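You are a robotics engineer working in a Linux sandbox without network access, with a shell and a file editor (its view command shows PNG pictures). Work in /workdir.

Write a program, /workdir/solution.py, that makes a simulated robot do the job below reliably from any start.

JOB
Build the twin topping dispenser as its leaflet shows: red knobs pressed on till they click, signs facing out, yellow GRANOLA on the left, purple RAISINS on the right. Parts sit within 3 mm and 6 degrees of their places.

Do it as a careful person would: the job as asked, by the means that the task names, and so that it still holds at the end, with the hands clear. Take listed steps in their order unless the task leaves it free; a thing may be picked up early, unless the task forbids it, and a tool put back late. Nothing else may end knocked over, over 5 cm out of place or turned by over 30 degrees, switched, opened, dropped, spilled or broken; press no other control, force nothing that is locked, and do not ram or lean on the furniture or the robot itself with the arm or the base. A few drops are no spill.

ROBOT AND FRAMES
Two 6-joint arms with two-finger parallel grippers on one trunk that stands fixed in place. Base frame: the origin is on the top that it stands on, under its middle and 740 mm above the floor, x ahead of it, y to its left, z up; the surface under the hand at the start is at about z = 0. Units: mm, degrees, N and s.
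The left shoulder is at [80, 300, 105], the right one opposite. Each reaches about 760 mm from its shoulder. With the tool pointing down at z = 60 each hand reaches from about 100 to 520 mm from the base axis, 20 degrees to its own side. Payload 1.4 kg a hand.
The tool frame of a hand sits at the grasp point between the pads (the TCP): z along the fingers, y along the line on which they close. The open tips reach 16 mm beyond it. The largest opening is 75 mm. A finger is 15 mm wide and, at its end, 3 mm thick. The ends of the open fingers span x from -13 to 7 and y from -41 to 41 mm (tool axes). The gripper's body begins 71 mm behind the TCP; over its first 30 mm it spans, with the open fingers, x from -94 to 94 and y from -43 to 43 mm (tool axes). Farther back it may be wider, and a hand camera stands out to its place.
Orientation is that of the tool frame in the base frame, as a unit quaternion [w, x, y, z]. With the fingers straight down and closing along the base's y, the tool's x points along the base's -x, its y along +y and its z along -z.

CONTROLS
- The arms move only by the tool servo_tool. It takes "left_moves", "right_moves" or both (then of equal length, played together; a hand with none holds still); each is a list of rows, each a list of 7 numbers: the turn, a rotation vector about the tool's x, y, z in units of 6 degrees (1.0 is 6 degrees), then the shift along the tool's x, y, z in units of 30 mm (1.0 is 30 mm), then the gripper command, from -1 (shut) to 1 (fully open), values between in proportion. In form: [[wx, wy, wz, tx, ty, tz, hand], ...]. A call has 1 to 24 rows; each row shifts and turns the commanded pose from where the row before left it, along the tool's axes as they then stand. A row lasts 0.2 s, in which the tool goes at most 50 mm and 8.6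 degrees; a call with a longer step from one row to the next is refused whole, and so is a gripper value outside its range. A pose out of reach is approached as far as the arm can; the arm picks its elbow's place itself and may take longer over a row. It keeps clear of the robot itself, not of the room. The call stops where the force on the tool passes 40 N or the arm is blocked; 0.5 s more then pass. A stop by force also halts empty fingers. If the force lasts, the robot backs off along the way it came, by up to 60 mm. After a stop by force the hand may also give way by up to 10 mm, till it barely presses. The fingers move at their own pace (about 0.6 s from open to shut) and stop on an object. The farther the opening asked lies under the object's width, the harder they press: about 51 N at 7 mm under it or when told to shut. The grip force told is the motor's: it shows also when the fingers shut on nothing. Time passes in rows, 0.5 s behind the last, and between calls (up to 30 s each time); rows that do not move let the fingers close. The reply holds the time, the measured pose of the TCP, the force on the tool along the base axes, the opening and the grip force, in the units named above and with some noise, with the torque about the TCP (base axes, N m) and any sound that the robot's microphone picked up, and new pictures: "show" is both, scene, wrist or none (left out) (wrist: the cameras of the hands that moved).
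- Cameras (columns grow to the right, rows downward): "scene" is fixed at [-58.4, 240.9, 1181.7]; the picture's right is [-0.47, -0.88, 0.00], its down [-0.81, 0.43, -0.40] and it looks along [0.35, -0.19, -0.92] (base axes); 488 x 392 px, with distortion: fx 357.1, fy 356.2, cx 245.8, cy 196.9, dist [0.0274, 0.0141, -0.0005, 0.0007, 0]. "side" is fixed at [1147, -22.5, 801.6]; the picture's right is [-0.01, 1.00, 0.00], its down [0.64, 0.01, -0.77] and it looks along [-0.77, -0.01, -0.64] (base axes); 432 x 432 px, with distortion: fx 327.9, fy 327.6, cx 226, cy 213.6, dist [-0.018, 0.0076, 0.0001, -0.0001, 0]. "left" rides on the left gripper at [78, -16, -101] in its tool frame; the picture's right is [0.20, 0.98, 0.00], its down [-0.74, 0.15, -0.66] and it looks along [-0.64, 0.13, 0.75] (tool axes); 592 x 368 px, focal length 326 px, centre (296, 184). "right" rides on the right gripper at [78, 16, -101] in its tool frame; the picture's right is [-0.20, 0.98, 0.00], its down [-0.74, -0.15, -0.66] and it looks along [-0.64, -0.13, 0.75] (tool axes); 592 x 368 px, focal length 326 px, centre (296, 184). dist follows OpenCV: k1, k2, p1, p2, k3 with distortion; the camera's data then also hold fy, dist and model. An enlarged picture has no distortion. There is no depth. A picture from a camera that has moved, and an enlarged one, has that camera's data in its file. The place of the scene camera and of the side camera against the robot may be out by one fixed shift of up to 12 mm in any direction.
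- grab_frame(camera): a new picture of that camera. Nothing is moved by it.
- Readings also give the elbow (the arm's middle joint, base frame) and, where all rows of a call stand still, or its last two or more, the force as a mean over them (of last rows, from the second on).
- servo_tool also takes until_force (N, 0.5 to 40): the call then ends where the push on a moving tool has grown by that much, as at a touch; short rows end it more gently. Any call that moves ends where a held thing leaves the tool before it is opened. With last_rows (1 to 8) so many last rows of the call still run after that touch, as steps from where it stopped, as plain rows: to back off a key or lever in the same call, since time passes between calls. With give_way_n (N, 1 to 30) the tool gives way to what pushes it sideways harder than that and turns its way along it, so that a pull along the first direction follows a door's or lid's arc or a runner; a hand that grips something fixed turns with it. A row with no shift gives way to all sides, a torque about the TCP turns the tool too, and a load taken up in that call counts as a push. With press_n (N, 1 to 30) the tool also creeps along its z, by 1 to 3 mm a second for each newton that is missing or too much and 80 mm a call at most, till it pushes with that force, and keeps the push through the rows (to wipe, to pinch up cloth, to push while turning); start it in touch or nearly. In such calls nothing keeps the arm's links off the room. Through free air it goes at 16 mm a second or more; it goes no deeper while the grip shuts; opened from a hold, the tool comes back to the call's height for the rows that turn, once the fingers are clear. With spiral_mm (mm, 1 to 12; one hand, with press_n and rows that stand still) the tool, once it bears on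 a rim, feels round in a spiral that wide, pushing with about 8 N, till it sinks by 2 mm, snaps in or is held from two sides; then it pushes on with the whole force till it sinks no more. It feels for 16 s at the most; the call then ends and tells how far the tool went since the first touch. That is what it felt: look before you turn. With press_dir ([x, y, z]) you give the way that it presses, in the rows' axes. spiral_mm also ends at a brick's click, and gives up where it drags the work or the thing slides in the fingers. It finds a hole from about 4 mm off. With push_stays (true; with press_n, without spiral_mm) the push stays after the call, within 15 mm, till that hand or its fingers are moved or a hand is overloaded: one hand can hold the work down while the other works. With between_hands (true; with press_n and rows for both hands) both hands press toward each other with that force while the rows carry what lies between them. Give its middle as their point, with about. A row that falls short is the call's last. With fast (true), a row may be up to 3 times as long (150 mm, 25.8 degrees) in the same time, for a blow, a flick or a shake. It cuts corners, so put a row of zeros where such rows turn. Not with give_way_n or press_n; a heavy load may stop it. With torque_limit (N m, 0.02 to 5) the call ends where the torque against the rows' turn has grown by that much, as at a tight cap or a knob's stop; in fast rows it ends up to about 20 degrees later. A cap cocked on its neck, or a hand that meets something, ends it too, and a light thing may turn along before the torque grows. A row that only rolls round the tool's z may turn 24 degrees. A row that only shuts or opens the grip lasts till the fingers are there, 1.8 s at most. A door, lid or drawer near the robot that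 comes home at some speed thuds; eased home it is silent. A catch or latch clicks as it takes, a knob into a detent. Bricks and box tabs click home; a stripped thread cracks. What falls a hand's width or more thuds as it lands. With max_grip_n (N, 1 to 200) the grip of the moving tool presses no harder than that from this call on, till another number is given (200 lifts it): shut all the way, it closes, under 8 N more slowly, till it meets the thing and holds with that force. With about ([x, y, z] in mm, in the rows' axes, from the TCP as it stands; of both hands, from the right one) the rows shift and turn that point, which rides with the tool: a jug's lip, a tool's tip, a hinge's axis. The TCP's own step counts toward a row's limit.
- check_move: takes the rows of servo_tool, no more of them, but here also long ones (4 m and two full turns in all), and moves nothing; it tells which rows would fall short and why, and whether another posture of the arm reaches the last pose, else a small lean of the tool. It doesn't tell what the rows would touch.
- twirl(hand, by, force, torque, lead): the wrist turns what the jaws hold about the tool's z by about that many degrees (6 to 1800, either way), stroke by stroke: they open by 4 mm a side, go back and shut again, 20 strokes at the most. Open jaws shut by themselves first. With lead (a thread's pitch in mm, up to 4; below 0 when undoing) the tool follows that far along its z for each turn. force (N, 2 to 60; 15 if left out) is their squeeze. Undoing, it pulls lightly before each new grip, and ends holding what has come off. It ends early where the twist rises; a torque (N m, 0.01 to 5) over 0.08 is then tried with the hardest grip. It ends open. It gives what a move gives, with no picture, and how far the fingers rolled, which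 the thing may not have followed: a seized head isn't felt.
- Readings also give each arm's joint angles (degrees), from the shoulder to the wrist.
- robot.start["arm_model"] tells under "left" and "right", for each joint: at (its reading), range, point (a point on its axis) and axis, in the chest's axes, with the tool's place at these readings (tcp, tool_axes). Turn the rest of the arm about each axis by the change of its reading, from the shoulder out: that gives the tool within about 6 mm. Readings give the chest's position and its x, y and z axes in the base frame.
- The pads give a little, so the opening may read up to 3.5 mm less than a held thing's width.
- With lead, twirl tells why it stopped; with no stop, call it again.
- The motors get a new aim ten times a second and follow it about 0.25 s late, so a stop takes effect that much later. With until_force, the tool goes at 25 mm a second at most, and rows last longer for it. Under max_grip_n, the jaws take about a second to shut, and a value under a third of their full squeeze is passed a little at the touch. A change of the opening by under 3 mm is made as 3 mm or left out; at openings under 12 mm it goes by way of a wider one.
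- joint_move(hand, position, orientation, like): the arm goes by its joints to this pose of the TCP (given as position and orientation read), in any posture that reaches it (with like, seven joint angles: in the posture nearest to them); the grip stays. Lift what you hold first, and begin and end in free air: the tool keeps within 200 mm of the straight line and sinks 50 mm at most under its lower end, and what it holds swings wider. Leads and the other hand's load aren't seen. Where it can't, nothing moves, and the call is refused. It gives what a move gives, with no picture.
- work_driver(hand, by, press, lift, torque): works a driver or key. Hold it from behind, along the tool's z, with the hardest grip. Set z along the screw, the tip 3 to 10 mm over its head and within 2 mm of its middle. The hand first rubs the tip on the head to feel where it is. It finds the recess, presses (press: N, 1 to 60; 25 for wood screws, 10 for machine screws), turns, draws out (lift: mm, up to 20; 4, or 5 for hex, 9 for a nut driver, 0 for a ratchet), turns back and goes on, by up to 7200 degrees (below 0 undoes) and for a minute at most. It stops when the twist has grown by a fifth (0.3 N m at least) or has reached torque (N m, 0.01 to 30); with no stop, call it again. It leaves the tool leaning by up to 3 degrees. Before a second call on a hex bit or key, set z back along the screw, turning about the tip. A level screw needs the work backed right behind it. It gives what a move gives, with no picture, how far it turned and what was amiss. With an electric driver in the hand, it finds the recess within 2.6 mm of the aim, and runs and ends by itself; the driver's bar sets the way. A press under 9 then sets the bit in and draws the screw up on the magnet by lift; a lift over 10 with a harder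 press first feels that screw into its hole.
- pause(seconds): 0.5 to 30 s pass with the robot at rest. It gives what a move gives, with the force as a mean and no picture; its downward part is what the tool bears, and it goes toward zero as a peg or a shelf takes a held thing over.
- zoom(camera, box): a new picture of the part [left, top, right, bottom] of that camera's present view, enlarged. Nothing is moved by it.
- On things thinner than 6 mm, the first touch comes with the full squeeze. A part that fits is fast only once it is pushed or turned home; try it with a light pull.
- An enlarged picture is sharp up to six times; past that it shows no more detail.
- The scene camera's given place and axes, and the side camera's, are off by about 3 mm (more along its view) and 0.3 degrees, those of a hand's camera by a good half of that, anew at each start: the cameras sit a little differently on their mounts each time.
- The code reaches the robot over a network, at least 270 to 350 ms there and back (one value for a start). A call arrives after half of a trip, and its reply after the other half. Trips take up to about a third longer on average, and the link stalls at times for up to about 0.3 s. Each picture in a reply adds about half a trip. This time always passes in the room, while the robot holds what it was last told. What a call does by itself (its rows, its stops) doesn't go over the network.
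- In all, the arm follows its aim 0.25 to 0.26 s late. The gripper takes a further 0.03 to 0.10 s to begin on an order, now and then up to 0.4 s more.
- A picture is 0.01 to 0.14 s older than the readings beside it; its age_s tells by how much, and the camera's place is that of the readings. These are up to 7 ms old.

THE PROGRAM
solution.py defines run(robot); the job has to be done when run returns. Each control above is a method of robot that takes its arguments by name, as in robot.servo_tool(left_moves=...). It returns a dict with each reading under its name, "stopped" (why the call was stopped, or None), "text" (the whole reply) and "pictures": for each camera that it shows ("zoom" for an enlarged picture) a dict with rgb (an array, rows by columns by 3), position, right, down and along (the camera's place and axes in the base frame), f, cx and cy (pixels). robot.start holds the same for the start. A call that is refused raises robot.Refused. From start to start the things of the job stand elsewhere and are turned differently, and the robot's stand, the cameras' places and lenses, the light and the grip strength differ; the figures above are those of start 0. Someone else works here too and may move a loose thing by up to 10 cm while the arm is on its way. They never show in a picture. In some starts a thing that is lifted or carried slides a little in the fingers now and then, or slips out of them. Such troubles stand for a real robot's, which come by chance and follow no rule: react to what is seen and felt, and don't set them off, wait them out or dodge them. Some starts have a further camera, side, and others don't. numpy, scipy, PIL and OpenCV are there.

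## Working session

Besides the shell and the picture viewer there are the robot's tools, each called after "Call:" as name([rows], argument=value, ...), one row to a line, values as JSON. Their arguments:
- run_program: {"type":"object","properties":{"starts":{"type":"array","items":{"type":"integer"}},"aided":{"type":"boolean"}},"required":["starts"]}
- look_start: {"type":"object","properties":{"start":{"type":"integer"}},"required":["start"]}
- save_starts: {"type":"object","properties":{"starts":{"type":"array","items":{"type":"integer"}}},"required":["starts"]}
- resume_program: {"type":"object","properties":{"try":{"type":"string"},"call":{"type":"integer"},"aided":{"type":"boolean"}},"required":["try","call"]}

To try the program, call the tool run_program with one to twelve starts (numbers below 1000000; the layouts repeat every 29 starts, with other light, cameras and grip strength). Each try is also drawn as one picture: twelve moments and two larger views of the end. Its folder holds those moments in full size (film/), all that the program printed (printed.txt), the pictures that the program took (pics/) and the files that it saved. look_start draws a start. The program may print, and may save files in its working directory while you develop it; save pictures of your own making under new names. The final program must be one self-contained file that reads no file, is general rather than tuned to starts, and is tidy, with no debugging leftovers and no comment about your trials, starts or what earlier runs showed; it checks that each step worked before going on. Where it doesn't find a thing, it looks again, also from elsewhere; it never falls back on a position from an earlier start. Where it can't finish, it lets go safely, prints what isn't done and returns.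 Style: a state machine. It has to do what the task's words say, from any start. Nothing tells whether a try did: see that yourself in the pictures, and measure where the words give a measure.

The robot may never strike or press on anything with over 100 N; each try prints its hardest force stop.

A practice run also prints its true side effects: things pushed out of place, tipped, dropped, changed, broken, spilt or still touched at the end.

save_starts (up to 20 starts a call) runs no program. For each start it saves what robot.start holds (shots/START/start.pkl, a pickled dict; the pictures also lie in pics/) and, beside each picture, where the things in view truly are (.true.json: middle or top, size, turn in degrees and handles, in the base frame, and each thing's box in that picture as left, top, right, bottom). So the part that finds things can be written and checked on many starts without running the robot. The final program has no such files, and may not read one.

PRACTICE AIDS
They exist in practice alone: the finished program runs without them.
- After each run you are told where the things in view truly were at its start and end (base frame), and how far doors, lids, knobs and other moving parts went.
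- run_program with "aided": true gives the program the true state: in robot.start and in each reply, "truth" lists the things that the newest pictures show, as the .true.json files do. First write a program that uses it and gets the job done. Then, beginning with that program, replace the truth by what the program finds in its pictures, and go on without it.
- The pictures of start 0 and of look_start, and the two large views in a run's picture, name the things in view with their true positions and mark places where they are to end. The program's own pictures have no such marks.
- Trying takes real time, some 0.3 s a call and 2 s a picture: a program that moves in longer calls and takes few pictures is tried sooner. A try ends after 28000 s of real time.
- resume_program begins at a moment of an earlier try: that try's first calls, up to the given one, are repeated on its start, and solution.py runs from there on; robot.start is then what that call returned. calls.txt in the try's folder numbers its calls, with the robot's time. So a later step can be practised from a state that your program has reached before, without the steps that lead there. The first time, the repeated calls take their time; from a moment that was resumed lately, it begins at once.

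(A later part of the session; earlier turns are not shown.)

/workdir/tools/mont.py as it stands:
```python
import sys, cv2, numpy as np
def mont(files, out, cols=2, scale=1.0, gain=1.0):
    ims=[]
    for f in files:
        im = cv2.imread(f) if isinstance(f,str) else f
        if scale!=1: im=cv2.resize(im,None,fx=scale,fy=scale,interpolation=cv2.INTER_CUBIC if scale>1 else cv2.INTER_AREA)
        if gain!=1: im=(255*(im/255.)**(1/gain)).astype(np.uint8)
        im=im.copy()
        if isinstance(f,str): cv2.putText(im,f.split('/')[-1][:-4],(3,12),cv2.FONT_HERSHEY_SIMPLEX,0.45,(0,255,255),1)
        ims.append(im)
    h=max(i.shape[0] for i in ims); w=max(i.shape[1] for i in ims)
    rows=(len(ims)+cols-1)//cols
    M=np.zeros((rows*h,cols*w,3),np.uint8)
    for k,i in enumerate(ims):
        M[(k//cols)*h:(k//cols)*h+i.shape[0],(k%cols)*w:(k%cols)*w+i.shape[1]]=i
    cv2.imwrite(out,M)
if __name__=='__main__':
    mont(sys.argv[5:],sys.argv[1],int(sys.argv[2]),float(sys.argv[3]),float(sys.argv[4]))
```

View /workdir/v/a.png

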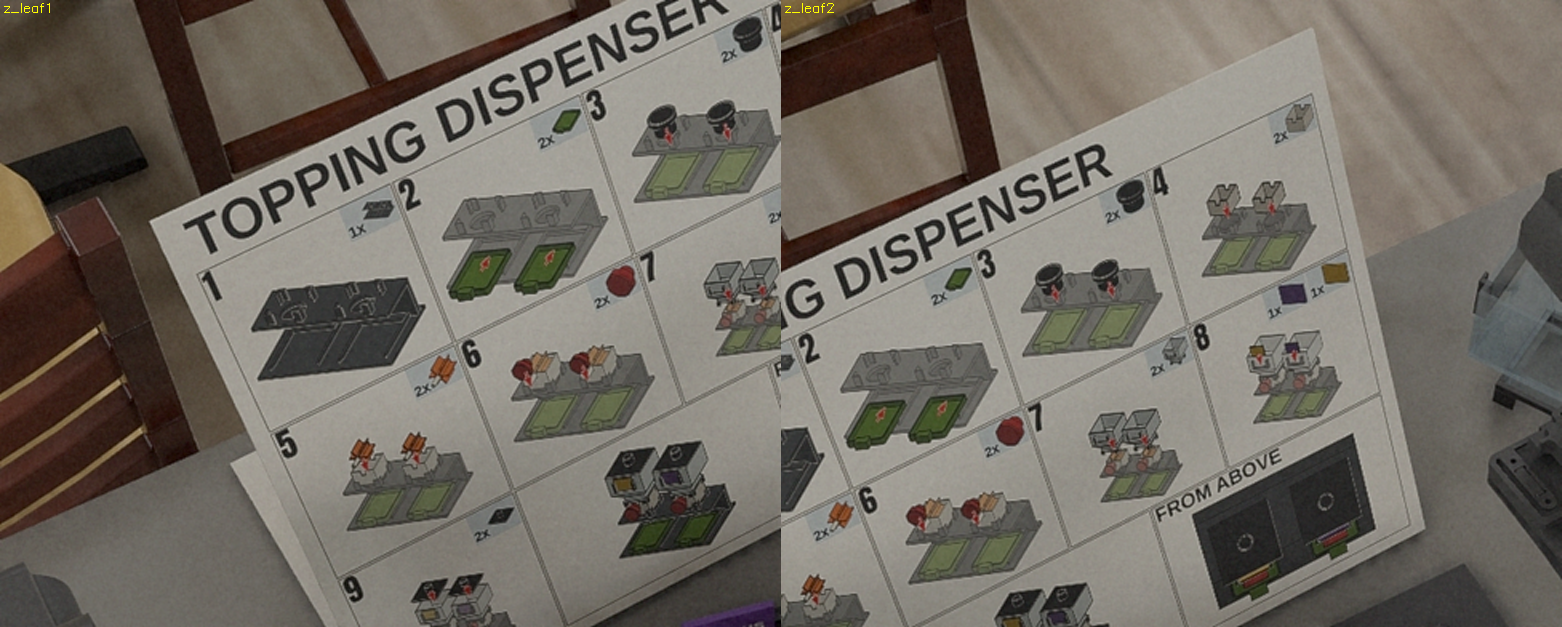

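View /workdir/v/b.png

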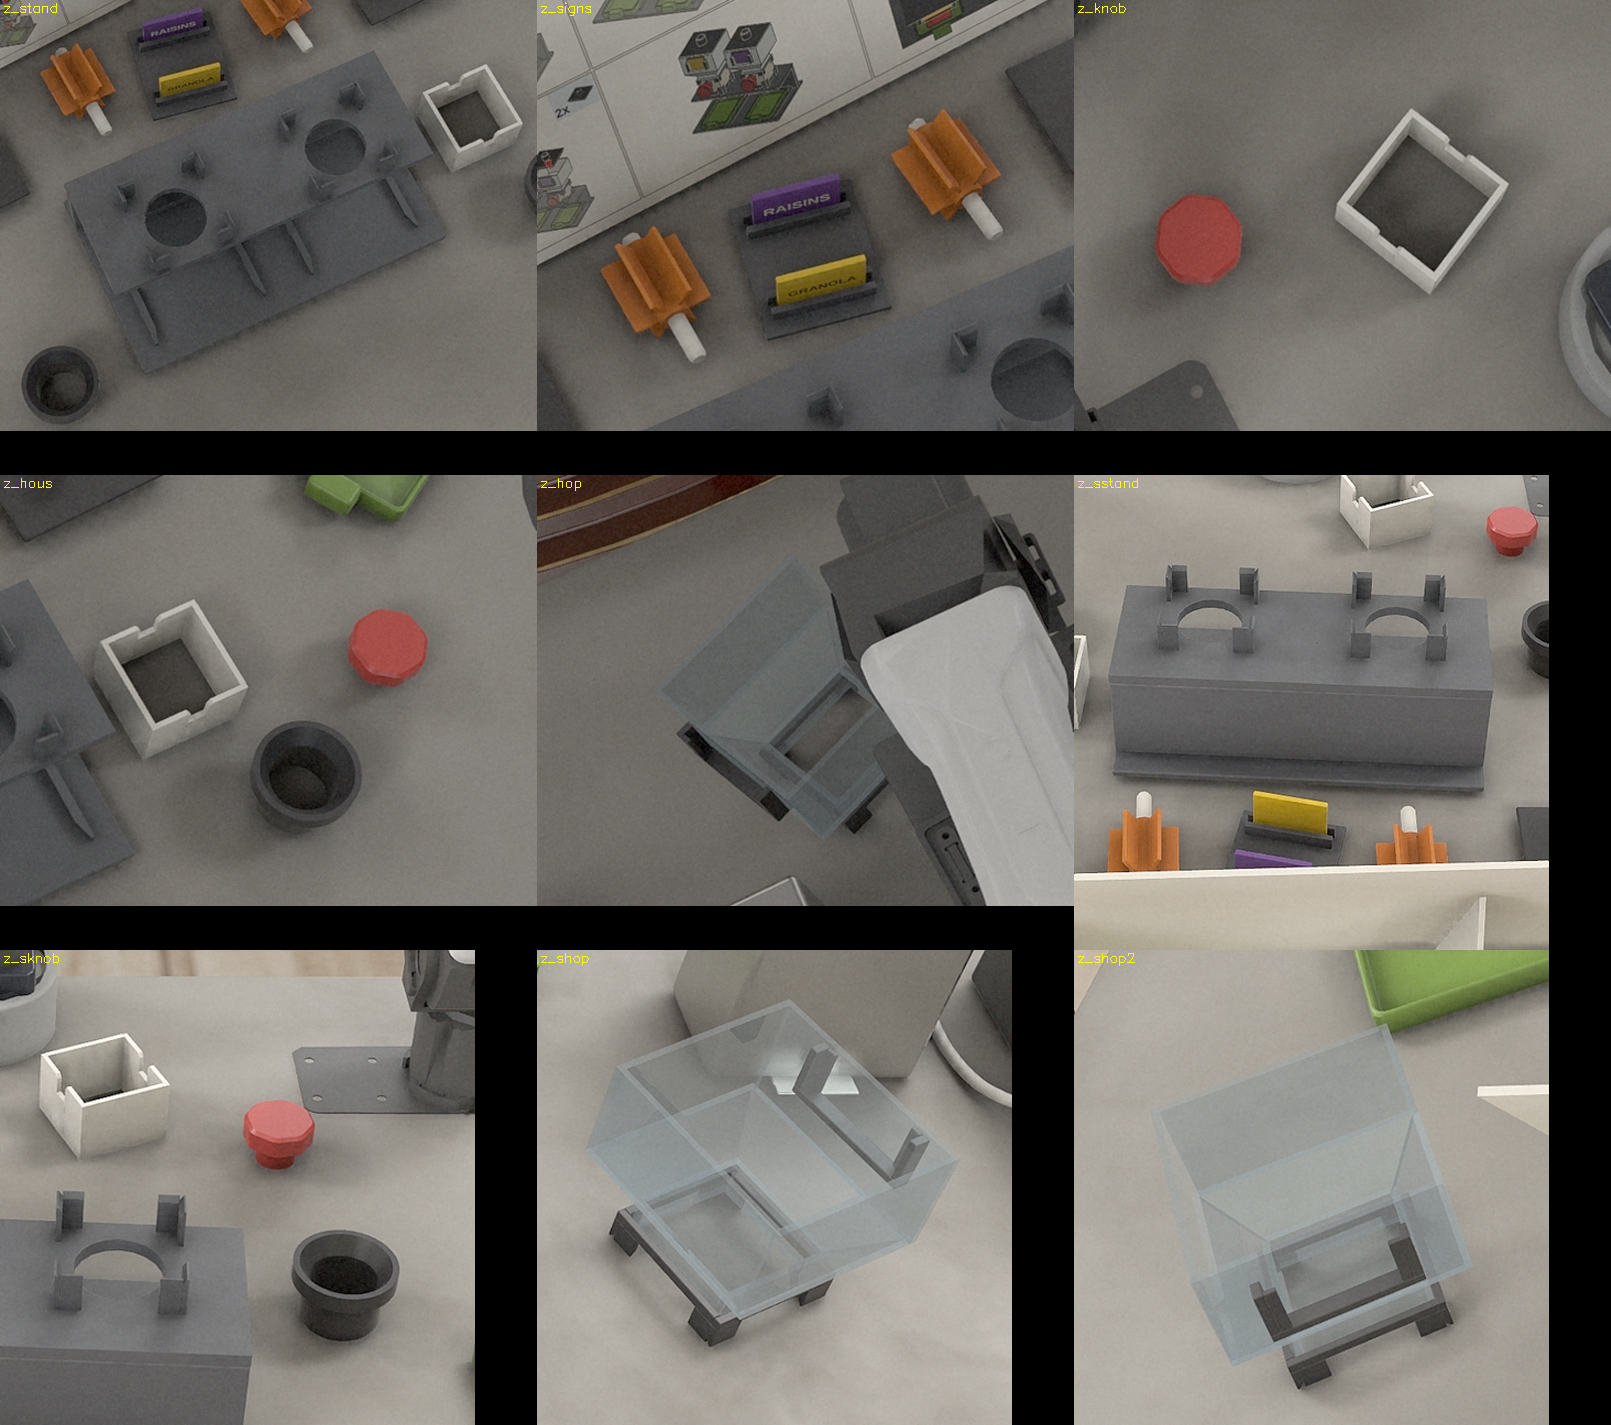

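```bash
cd /workdir; cat > tools/lay.py <<'EOF'
import json,glob,pickle,numpy as np
allt={}
for s in range(29):
    T={}
    for f in glob.glob(f'shots/{s}/pics/*.true.json'):
        for t in json.load(open(f))['things']:
            T[(t['name'],tuple(t['centre']))]=t
    allt[s]=list(T.values())
pickle.dump(allt,open('tools/truth.pkl','wb'))
names=sorted({t['name'] for v in allt.values() for t in v})
print(names)
for n in names:
    print('==',n, {tuple(t['size']) for v in allt.values() for t in v if t['name']==n}, {t['tilt'] for v in allt.values() for t in v if t['name']==n})
    print('; '.join(f"{s}:"+' '.join(f"({t['centre'][0]:.0f},{t['centre'][1]:.0f},{t['yaw']:.0f})" for t in v if t['name']==n) for s,v in allt.items()))
for s in range(29):
    st=pickle.load(open(f'shots/{s}/start.pkl','rb'))
    p=st['pictures']
    print(s,[ (k,v['rgb'].shape[:2],round(v['f']),np.round(v['position']).astype(int).tolist()) for k,v in p.items() if k!='right'],st['chest position'])
EOF
python3 tools/lay.py
```

```text
['black chute', 'catch pan', 'clear hopper', 'dispenser stand', 'granola sign', 'hopper cover', 'paddle wheel', 'raisins sign', 'red knob', 'wheel housing']
== black chute {(57.0, 57.0, 38.0)} {0}
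0:(279,196,-69) (239,-218,164); 1:(167,-149,1) (67,-489,-114); 2:(193,-15,2) (166,-430,-15); 3:(185,254,143) (277,-83,52); 4:(165,-281,-13) (213,-588,161); 5:(34,157,-93) (481,-242,91); 6:(265,91,5) (179,-140,-93); 7:(144,128,179) (2,-167,93); 8:(201,227,-178) (188,66,97); 9:(228,-145,49) (116,-592,178); 10:(135,141,-38) (298,-331,95); 11:(180,-204,27) (365,-399,46); 12:(109,449,-70) (216,-260,170); 13:(350,290,20) (149,189,165); 14:(171,151,25) (102,55,4); 15:(199,274,132) (129,-186,131); 16:(153,296,-178) (146,-146,166); 17:(202,282,-153) (119,0,-169); 18:(309,92,-173) (246,-433,118); 19:(302,85,-20) (117,-592,78); 20:(155,180,149) (331,-152,95); 21:(168,241,101) (184,-96,109); 22:(154,-38,-17) (271,-173,42); 23:(145,115,134) (167,-36,40); 24:(197,231,-135) (126,-138,119); 25:(154,384,-62) (139,26,84); 26:(289,135,-58) (154,-216,-117); 27:(166,-167,-101) (267,-329,-34); 28:(158,177,-81) (333,-318,163)
== catch pan {(80.0, 125.0, 22.0)} {0}
0:(353,309,-80) (406,-384,-153); 1:(396,42,-78) (354,-677,-21); 2:(198,156,88) (330,-645,68); 3:(385,440,174) (326,-196,-105); 4:(302,66,-61) (378,-700,115); 5:(231,361,-84) (189,-403,99); 6:(363,225,91) (289,-399,22); 7:(256,312,-17) (358,-515,-90); 8:(321,359,33) (356,-294,-140); 9:(308,55,-82) (216,-752,170); 10:(310,204,-82) (467,-521,-52); 11:(239,243,99) (133,-449,179); 12:(332,398,-98) (401,-325,-54); 13:(153,439,-88) (128,-138,47); 14:(346,552,132) (317,-262,-2); 15:(276,461,-85) (316,-331,-178); 16:(389,369,-143) (306,-481,-5); 17:(451,339,-177) (282,-380,-75); 18:(367,220,-89) (377,-483,-5); 19:(328,-84,167) (135,-474,74); 20:(378,473,18) (227,-282,178); 21:(289,440,-88) (279,-247,39); 22:(314,369,178) (327,-431,-35); 23:(211,325,78) (233,-475,15); 24:(341,361,-87) (224,-269,-137); 25:(327,467,58) (328,-341,172); 26:(297,302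,20) (362,-519,131); 27:(347,117,126) (337,-470,4); 28:(331,307,94) (167,-427,-54)
== clear hopper {(96.0, 104.0, 106.0)} {0}
0:(575,398,-156) (620,-384,120); 1:(546,39,-177) (603,-648,77); 2:(628,91,-20) (534,-555,-18); 3:(555,510,-149) (455,-343,-122); 4:(534,55,99) (591,-628,-178); 5:(559,331,17) (435,-366,78); 6:(525,263,82) (522,-556,-101); 7:(517,269,-74) (550,-401,-112); 8:(632,378,-164) (557,-445,13); 9:(594,32,-83) (607,-664,-126); 10:(522,259,153) (626,-468,-55); 11:(601,254,-86) (494,-451,30); 12:(635,430,79) (616,-281,-31); 13:(568,402,-54) (492,-285,1); 14:(536,532,144) (491,-225,2); 15:(633,462,-33) (477,-297,134); 16:(630,354,-51) (505,-491,28); 17:(598,355,-52) (525,-361,-97); 18:(525,237,-75) (560,-464,-3); 19:(522,61,-48) (563,-631,168); 20:(603,451,67) (512,-351,-152); 21:(537,463,95) (658,-296,159); 22:(593,294,-172) (632,-334,-82); 23:(468,318,8) (613,-446,13); 24:(607,477,53) (514,-284,126); 25:(564,485,-63) (565,-194,-124); 26:(502,328,-71) (550,-417,-21); 27:(492,213,2) (504,-552,-7); 28:(646,263,161) (478,-500,15)
== dispenser stand {(260.0, 156.0, 108.0)} {0}
0:(334,2,-93); 1:(290,-342,178); 2:(328,-203,-94); 3:(233,67,-177); 4:(342,-323,-94); 5:(302,-46,-89); 6:(327,-163,-80); 7:(267,-58,-83); 8:(344,-24,-89); 9:(306,-353,87); 10:(226,-101,-104); 11:(258,0,-93); 12:(223,82,-18); 13:(322,51,-88); 14:(327,225,93); 15:(256,62,-148); 16:(209,49,4); 17:(287,-4,87); 18:(295,-110,-88); 19:(325,-310,-90); 20:(332,129,-88); 21:(325,90,-90); 22:(287,48,89); 23:(333,-34,-90); 24:(248,43,170); 25:(323,77,-90); 26:(289,-61,-89); 27:(325,-110,-90); 28:(311,-64,-91)
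== granola sign {(50.0, 4.0, 36.0)} {0}
0:(458,-7,-102); 1:(470,-332,-90); 2:(447,-224,-90); 3:(437,72,-67); 4:(460,-287,-91); 5:(447,7,-105); 6:(467,-124,-91); 7:(403,-77,-95); 8:(459,-10,-90); 9:(426,-292,-93); 10:(414,-119,-72); 11:(379,-37,-88); 12:(410,77,-85); 13:(471,111,-87); 14:(458,191,-111); 15:(468,97,-96); 16:(329,-102,-110); 17:(468,-1,-106); 18:(467,-108,-98); 19:(448,-327,-86); 20:(461,92,-93); 21:(457,112,-101); 22:(405,-17,-97); 23:(457,-62,-94); 24:(452,71,-92); 25:(459,97,-98); 26:(407,-49,-96); 27:(448,-94,-95); 28:(441,-46,-90)
== hopper cover {(96.0, 96.0, 31.0)} {0}
0:(485,195,-90) (485,-215,-90); 1:(484,-110,82) (485,-515,-90); 2:(464,19,-81) (311,-469,104); 3:(485,295,-90) (485,-115,-90); 4:(401,-105,-167) (493,-509,-178); 5:(390,213,-23) (620,-419,64); 6:(492,92,-88) (481,-420,-157); 7:(334,157,-90) (448,-260,-90); 8:(476,224,-96) (161,-160,-141); 9:(463,-107,0) (399,-581,-112); 10:(460,92,107) (409,-328,-21); 11:(440,143,-94) (432,-269,-82); 12:(485,295,-90) (473,-159,1); 13:(349,416,-98) (494,-132,-94); 14:(483,389,-97) (483,-68,-113); 15:(461,339,-78) (485,-115,-90); 16:(459,216,-91) (423,-271,-99); 17:(485,195,-90) (443,-215,96); 18:(442,99,-96) (453,-316,-88); 19:(485,-105,-90) (350,-600,74); 20:(482,304,-87) (433,-140,-84); 21:(490,302,-89) (488,-143,-176); 22:(461,224,107) (486,-206,-88); 23:(481,174,-82) (426,-250,-88); 24:(485,295,-90) (469,-105,-81); 25:(403,314,-171) (302,-143,7); 26:(411,140,-83) (435,-265,-90); 27:(485,95,-90) (417,-315,8); 28:(497,290,-130) (485,-265,-90)
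== paddle wheel {(46.0, 41.0, 84.0)} {90}
0:(492,72,-90) (480,-104,-87); 1:(490,-213,-94) (485,-416,-85); 2:(490,-141,-92) (482,-308,-88); 3:(466,188,-81) (482,-14,-85); 4:(492,-212,-89) (485,-410,-90); 5:(458,101,-106) (480,-172,-89); 6:(379,71,-127) (493,-215,-94); 7:(450,14,-109) (447,-166,-91); 8:(488,110,-83) (491,-139,-92); 9:(452,-210,-84) (456,-456,-72); 10:(451,-10,-93) (412,-207,-100); 11:(447,49,-85) (410,-143,-108); 12:(371,287,-64) (439,-8,-83); 13:(485,190,-90) (497,1,-99); 14:(479,279,-86) (480,49,-73); 15:(496,198,-88) (489,-24,-96); 16:(490,-16,-95) (482,-107,-101); 17:(467,104,-89) (488,-98,-94); 18:(456,-12,-82) (469,-225,-94); 19:(492,-203,-101) (472,-457,-77); 20:(494,190,-108) (417,-43,-92); 21:(468,196,-87) (469,-29,-94); 22:(501,96,-89) (501,-114,-87); 23:(471,55,-80) (493,-143,-87); 24:(488,203,-94) (485,-10,-90); 25:(477,198,-102) (462,4,-95); 26:(435,40,-90) (439,-176,-86); 27:(478,-15,-94) (486,-195,-106); 28:(463,102,-81) (459,-131,-92)
== raisins sign {(50.0, 4.0, 36.0)} {0}
0:(509,-19,-102); 1:(522,-332,-90); 2:(499,-225,-90); 3:(484,93,-67); 4:(512,-288,-91); 5:(497,-7,-105); 6:(519,-124,-91); 7:(455,-82,-95); 8:(511,-10,-90); 9:(478,-295,-93); 10:(463,-103,-72); 11:(431,-36,-88); 12:(461,82,-85); 13:(523,114,-87); 14:(506,173,-111); 15:(520,92,-96); 16:(378,-120,-110); 17:(518,-16,-106); 18:(518,-115,-98); 19:(500,-324,-86); 20:(513,89,-93); 21:(508,102,-101); 22:(457,-24,-97); 23:(509,-65,-94); 24:(504,70,-92); 25:(510,90,-98); 26:(458,-54,-96); 27:(500,-98,-95); 28:(493,-45,-90)
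== red knob {(42.0, 42.0, 29.0)} {0}
0:(138,177,55); 1:(270,-78,-60); 2:(80,-81,-144); 3:(203,373,22); 4:(43,-140,-47); 5:(93,-5,-3); 6:(142,-54,-71); 7:(66,-74,25); 8:(96,111,62); 9:(255,-41,-81); 10:(241,82,-86); 11:(121,-27,137); 12:(145,251,-47); 13:(248,317,56); 14:(194,387,-4); 15:(204,374,160); 16:(209,212,104); 17:(183,175,92); 18:(196,135,15); 19:(130,-23,-156); 20:(220,411,-127); 21:(151,154,25); 22:(147,169,-101); 23:(245,209,99); 24:(162,484,-73); 25:(222,259,158); 26:(74,149,-178); 27:(87,92,-177); 28:(176,87,175)
== wheel housing {(58.0, 58.0, 40.0)} {0}
0:(104,75,23) (323,-189,87); 1:(284,-206,156) (333,-533,-49); 2:(325,68,50) (156,-331,-163); 3:(377,317,-92) (178,-160,-173); 4:(234,-97,-37) (337,-534,-154); 5:(243,142,11) (218,-238,-110); 6:(170,207,67) (106,-436,34); 7:(33,122,98) (203,-276,152); 8:(334,197,138) (547,-242,-158); 9:(82,-109,-75) (158,-370,-105); 10:(289,313,173) (228,-498,140); 11:(405,302,135) (277,-267,106); 12:(199,339,105) (313,-100,152); 13:(502,277,-152) (324,-169,52); 14:(92,443,143) (200,-94,-5); 15:(343,250,15) (324,-118,-180); 16:(445,119,-83) (207,-353,139); 17:(376,197,132) (280,-255,19); 18:(350,308,-87) (153,-357,173); 19:(53,-107,-168) (153,-269,97); 20:(322,341,84) (173,75,-118); 21:(297,299,53) (178,59,132); 22:(238,245,83) (376,-227,-53); 23:(365,207,-165) (257,-324,-139); 24:(331,254,105) (356,-123,-88); 25:(284,344,128) (123,-146,166); 26:(162,145,72) (303,-314,149); 27:(159,66,7) (542,-415,119); 28:(372,187,27) (150,-56,-107)
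0 [('scene', (392, 488), 357, [-58, 241, 1182]), ('left', (368, 592), 326, [323, 281, 215]), ('side', (432, 432), 328, [1147, -22, 802])] [-0.0, -0.2, 105.1]
1 [('scene', (392, 488), 254, [306, -390, 1271]), ('left', (368, 592), 326, [320, 280, 220]), ('side', (432, 432), 381, [-266, -1034, 721])] [-0.1, 0.0, 105.1]
2 [('scene', (392, 488), 368, [61, -290, 1111]), ('left', (368, 592), 326, [314, 205, 229]), ('side', (432, 432), 354, [-144, 346, 786])] [-0.0, 0.1, 105.1]
3 [('scene', (392, 488), 496, [-18, -132, 1110]), ('left', (368, 592), 326, [321, 282, 216]), ('side', (432, 432), 576, [-61, -762, 1171])] [0.0, 0.1, 105.0]
4 [('scene', (392, 488), 518, [-62, -109, 1512]), ('left', (368, 592), 326, [320, 282, 218]), ('side', (432, 432), 584, [-262, 827, 854])] [-0.1, 0.1, 105.0]
5 [('scene', (392, 488), 329, [506, 88, 1205]), ('left', (368, 592), 326, [323, 280, 228]), ('side', (432, 432), 584, [-121, 655, 1297])] [0.1, 0.1, 104.9]
6 [('scene', (392, 488), 436, [-73, -212, 1161]), ('left', (368, 592), 326, [313, 205, 227]), ('side', (432, 432), 584, [-425, 638, 1090])] [-0.1, 0.2, 105.1]
7 [('scene', (392, 488), 434, [-206, 185, 1485]), ('left', (368, 592), 326, [323, 282, 221]), ('side', (432, 432), 538, [-464, 705, 1112])] [0.0, -0.4, 105.2]
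8 [('scene', (392, 488), 368, [23, -51, 1164]), ('left', (368, 592), 326, [320, 281, 215]), ('side', (432, 432), 501, [1154, -466, 1175])] [0.1, -0.0, 105.2]
9 [('scene', (392, 488), 360, [-53, -197, 1231]), ('left', (368, 592), 326, [324, 280, 232]), ('side', (432, 432), 388, [-99, 542, 825])] [0.1, -0.2, 105.2]
10 [('scene', (392, 488), 379, [89, -130, 1155]), ('left', (368, 592), 326, [312, 205, 224]), ('side', (432, 432), 571, [-328, 652, 1059])] [0.0, 0.1, 105.1]
11 [('scene', (392, 488), 375, [181, 41, 1107]), ('left', (368, 592), 326, [321, 279, 215]), ('side', (432, 432), 584, [-341, 641, 1551])] [0.1, -0.1, 105.1]
12 [('scene', (392, 488), 325, [202, -48, 1172]), ('left', (368, 592), 326, [323, 280, 218]), ('side', (432, 432), 498, [-185, -646, 1220])] [0.0, -0.1, 104.9]
13 [('scene', (392, 488), 433, [-57, 82, 1080]), ('left', (368, 592), 326, [323, 282, 215]), ('side', (432, 432), 354, [1039, -81, 714])] [0.1, -0.0, 104.9]
14 [('scene', (392, 488), 414, [-75, 120, 1131]), ('left', (368, 592), 326, [320, 280, 214]), ('side', (432, 432), 369, [729, -180, 971])] [-0.1, 0.1, 104.9]
15 [('scene', (392, 488), 392, [100, 172, 1161]), ('left', (368, 592), 326, [323, 280, 219]), ('side', (432, 432), 584, [1407, 1013, 1133])] [0.0, -0.1, 105.1]
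16 [('scene', (392, 488), 389, [-46, -196, 1147]), ('left', (368, 592), 326, [322, 280, 209]), ('side', (432, 432), 312, [1136, 73, 761])] [0.2, 0.0, 105.1]
17 [('scene', (392, 488), 417, [108, -9, 1149]), ('left', (368, 592), 326, [319, 282, 222]), ('side', (432, 432), 338, [997, -9, 830])] [-0.0, 0.1, 104.9]
18 [('scene', (392, 488), 368, [22, -224, 1112]), ('left', (368, 592), 326, [319, 281, 247]), ('side', (432, 432), 351, [1098, -72, 740])] [0.0, 0.0, 105.1]
19 [('scene', (392, 488), 354, [20, -67, 1262]), ('left', (368, 592), 326, [233, 282, 213]), ('side', (432, 432), 584, [1124, -1348, 1303])] [-0.0, 0.1, 105.0]
20 [('scene', (392, 488), 472, [474, 314, 1493]), ('left', (368, 592), 326, [321, 279, 215]), ('side', (432, 432), 584, [-268, -1169, 1220])] [-0.1, -0.0, 105.0]
21 [('scene', (392, 488), 298, [454, 102, 1227]), ('left', (368, 592), 326, [322, 282, 215]), ('side', (432, 432), 503, [-230, -522, 1317])] [0.1, 0.1, 105.0]
22 [('scene', (392, 488), 387, [62, -198, 1089]), ('left', (368, 592), 326, [321, 280, 213]), ('side', (432, 432), 351, [1104, 125, 731])] [-0.0, 0.3, 105.1]
23 [('scene', (392, 488), 420, [-6, -142, 1165]), ('left', (368, 592), 326, [319, 279, 210]), ('side', (432, 432), 565, [1113, -524, 1197])] [-0.1, -0.0, 105.1]
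24 [('scene', (392, 488), 413, [-99, -2, 1112]), ('left', (368, 592), 326, [320, 281, 215]), ('side', (432, 432), 543, [714, 869, 1206])] [-0.1, -0.1, 104.9]
25 [('scene', (392, 488), 511, [-82, -17, 1114]), ('left', (368, 592), 326, [321, 282, 221]), ('side', (432, 432), 504, [1160, 684, 966])] [-0.1, 0.0, 105.0]
26 [('scene', (392, 488), 354, [455, -22, 1166]), ('left', (368, 592), 326, [322, 283, 215]), ('side', (432, 432), 370, [-279, 470, 803])] [-0.1, 0.1, 104.9]
27 [('scene', (392, 488), 518, [-214, -17, 1442]), ('left', (368, 592), 326, [314, 206, 227]), ('side', (432, 432), 577, [1050, -774, 1077])] [0.1, 0.2, 105.1]
28 [('scene', (392, 488), 313, [442, 3, 1134]), ('left', (368, 592), 326, [321, 280, 215]), ('side', (432, 432), 528, [-148, 522, 1192])] [-0.0, 0.1, 105.0]
```

```bash
cd /workdir; cat > tools/m2.py <<'EOF'
import cv2,sys
sys.path.insert(0,'tools')
from mont import mont
def lab(s,c):
    im=cv2.imread(f'shots/{s}/pics/000_{c}.png'); cv2.putText(im,str(s),(3,20),0,0.7,(0,255,255),2); return im
mont([lab(s,'scene') for s in range(0,12)],'v/a.png',4)
mont([lab(s,'scene') for s in range(12,24)],'v/b.png',4)
mont([lab(s,'scene') for s in range(24,29)]+[lab(s,'side') for s in [1,3,9,12,14,16,17]],'v/c.png',4)
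EOF
python3 tools/m2.py
```

```text
(no output)
```

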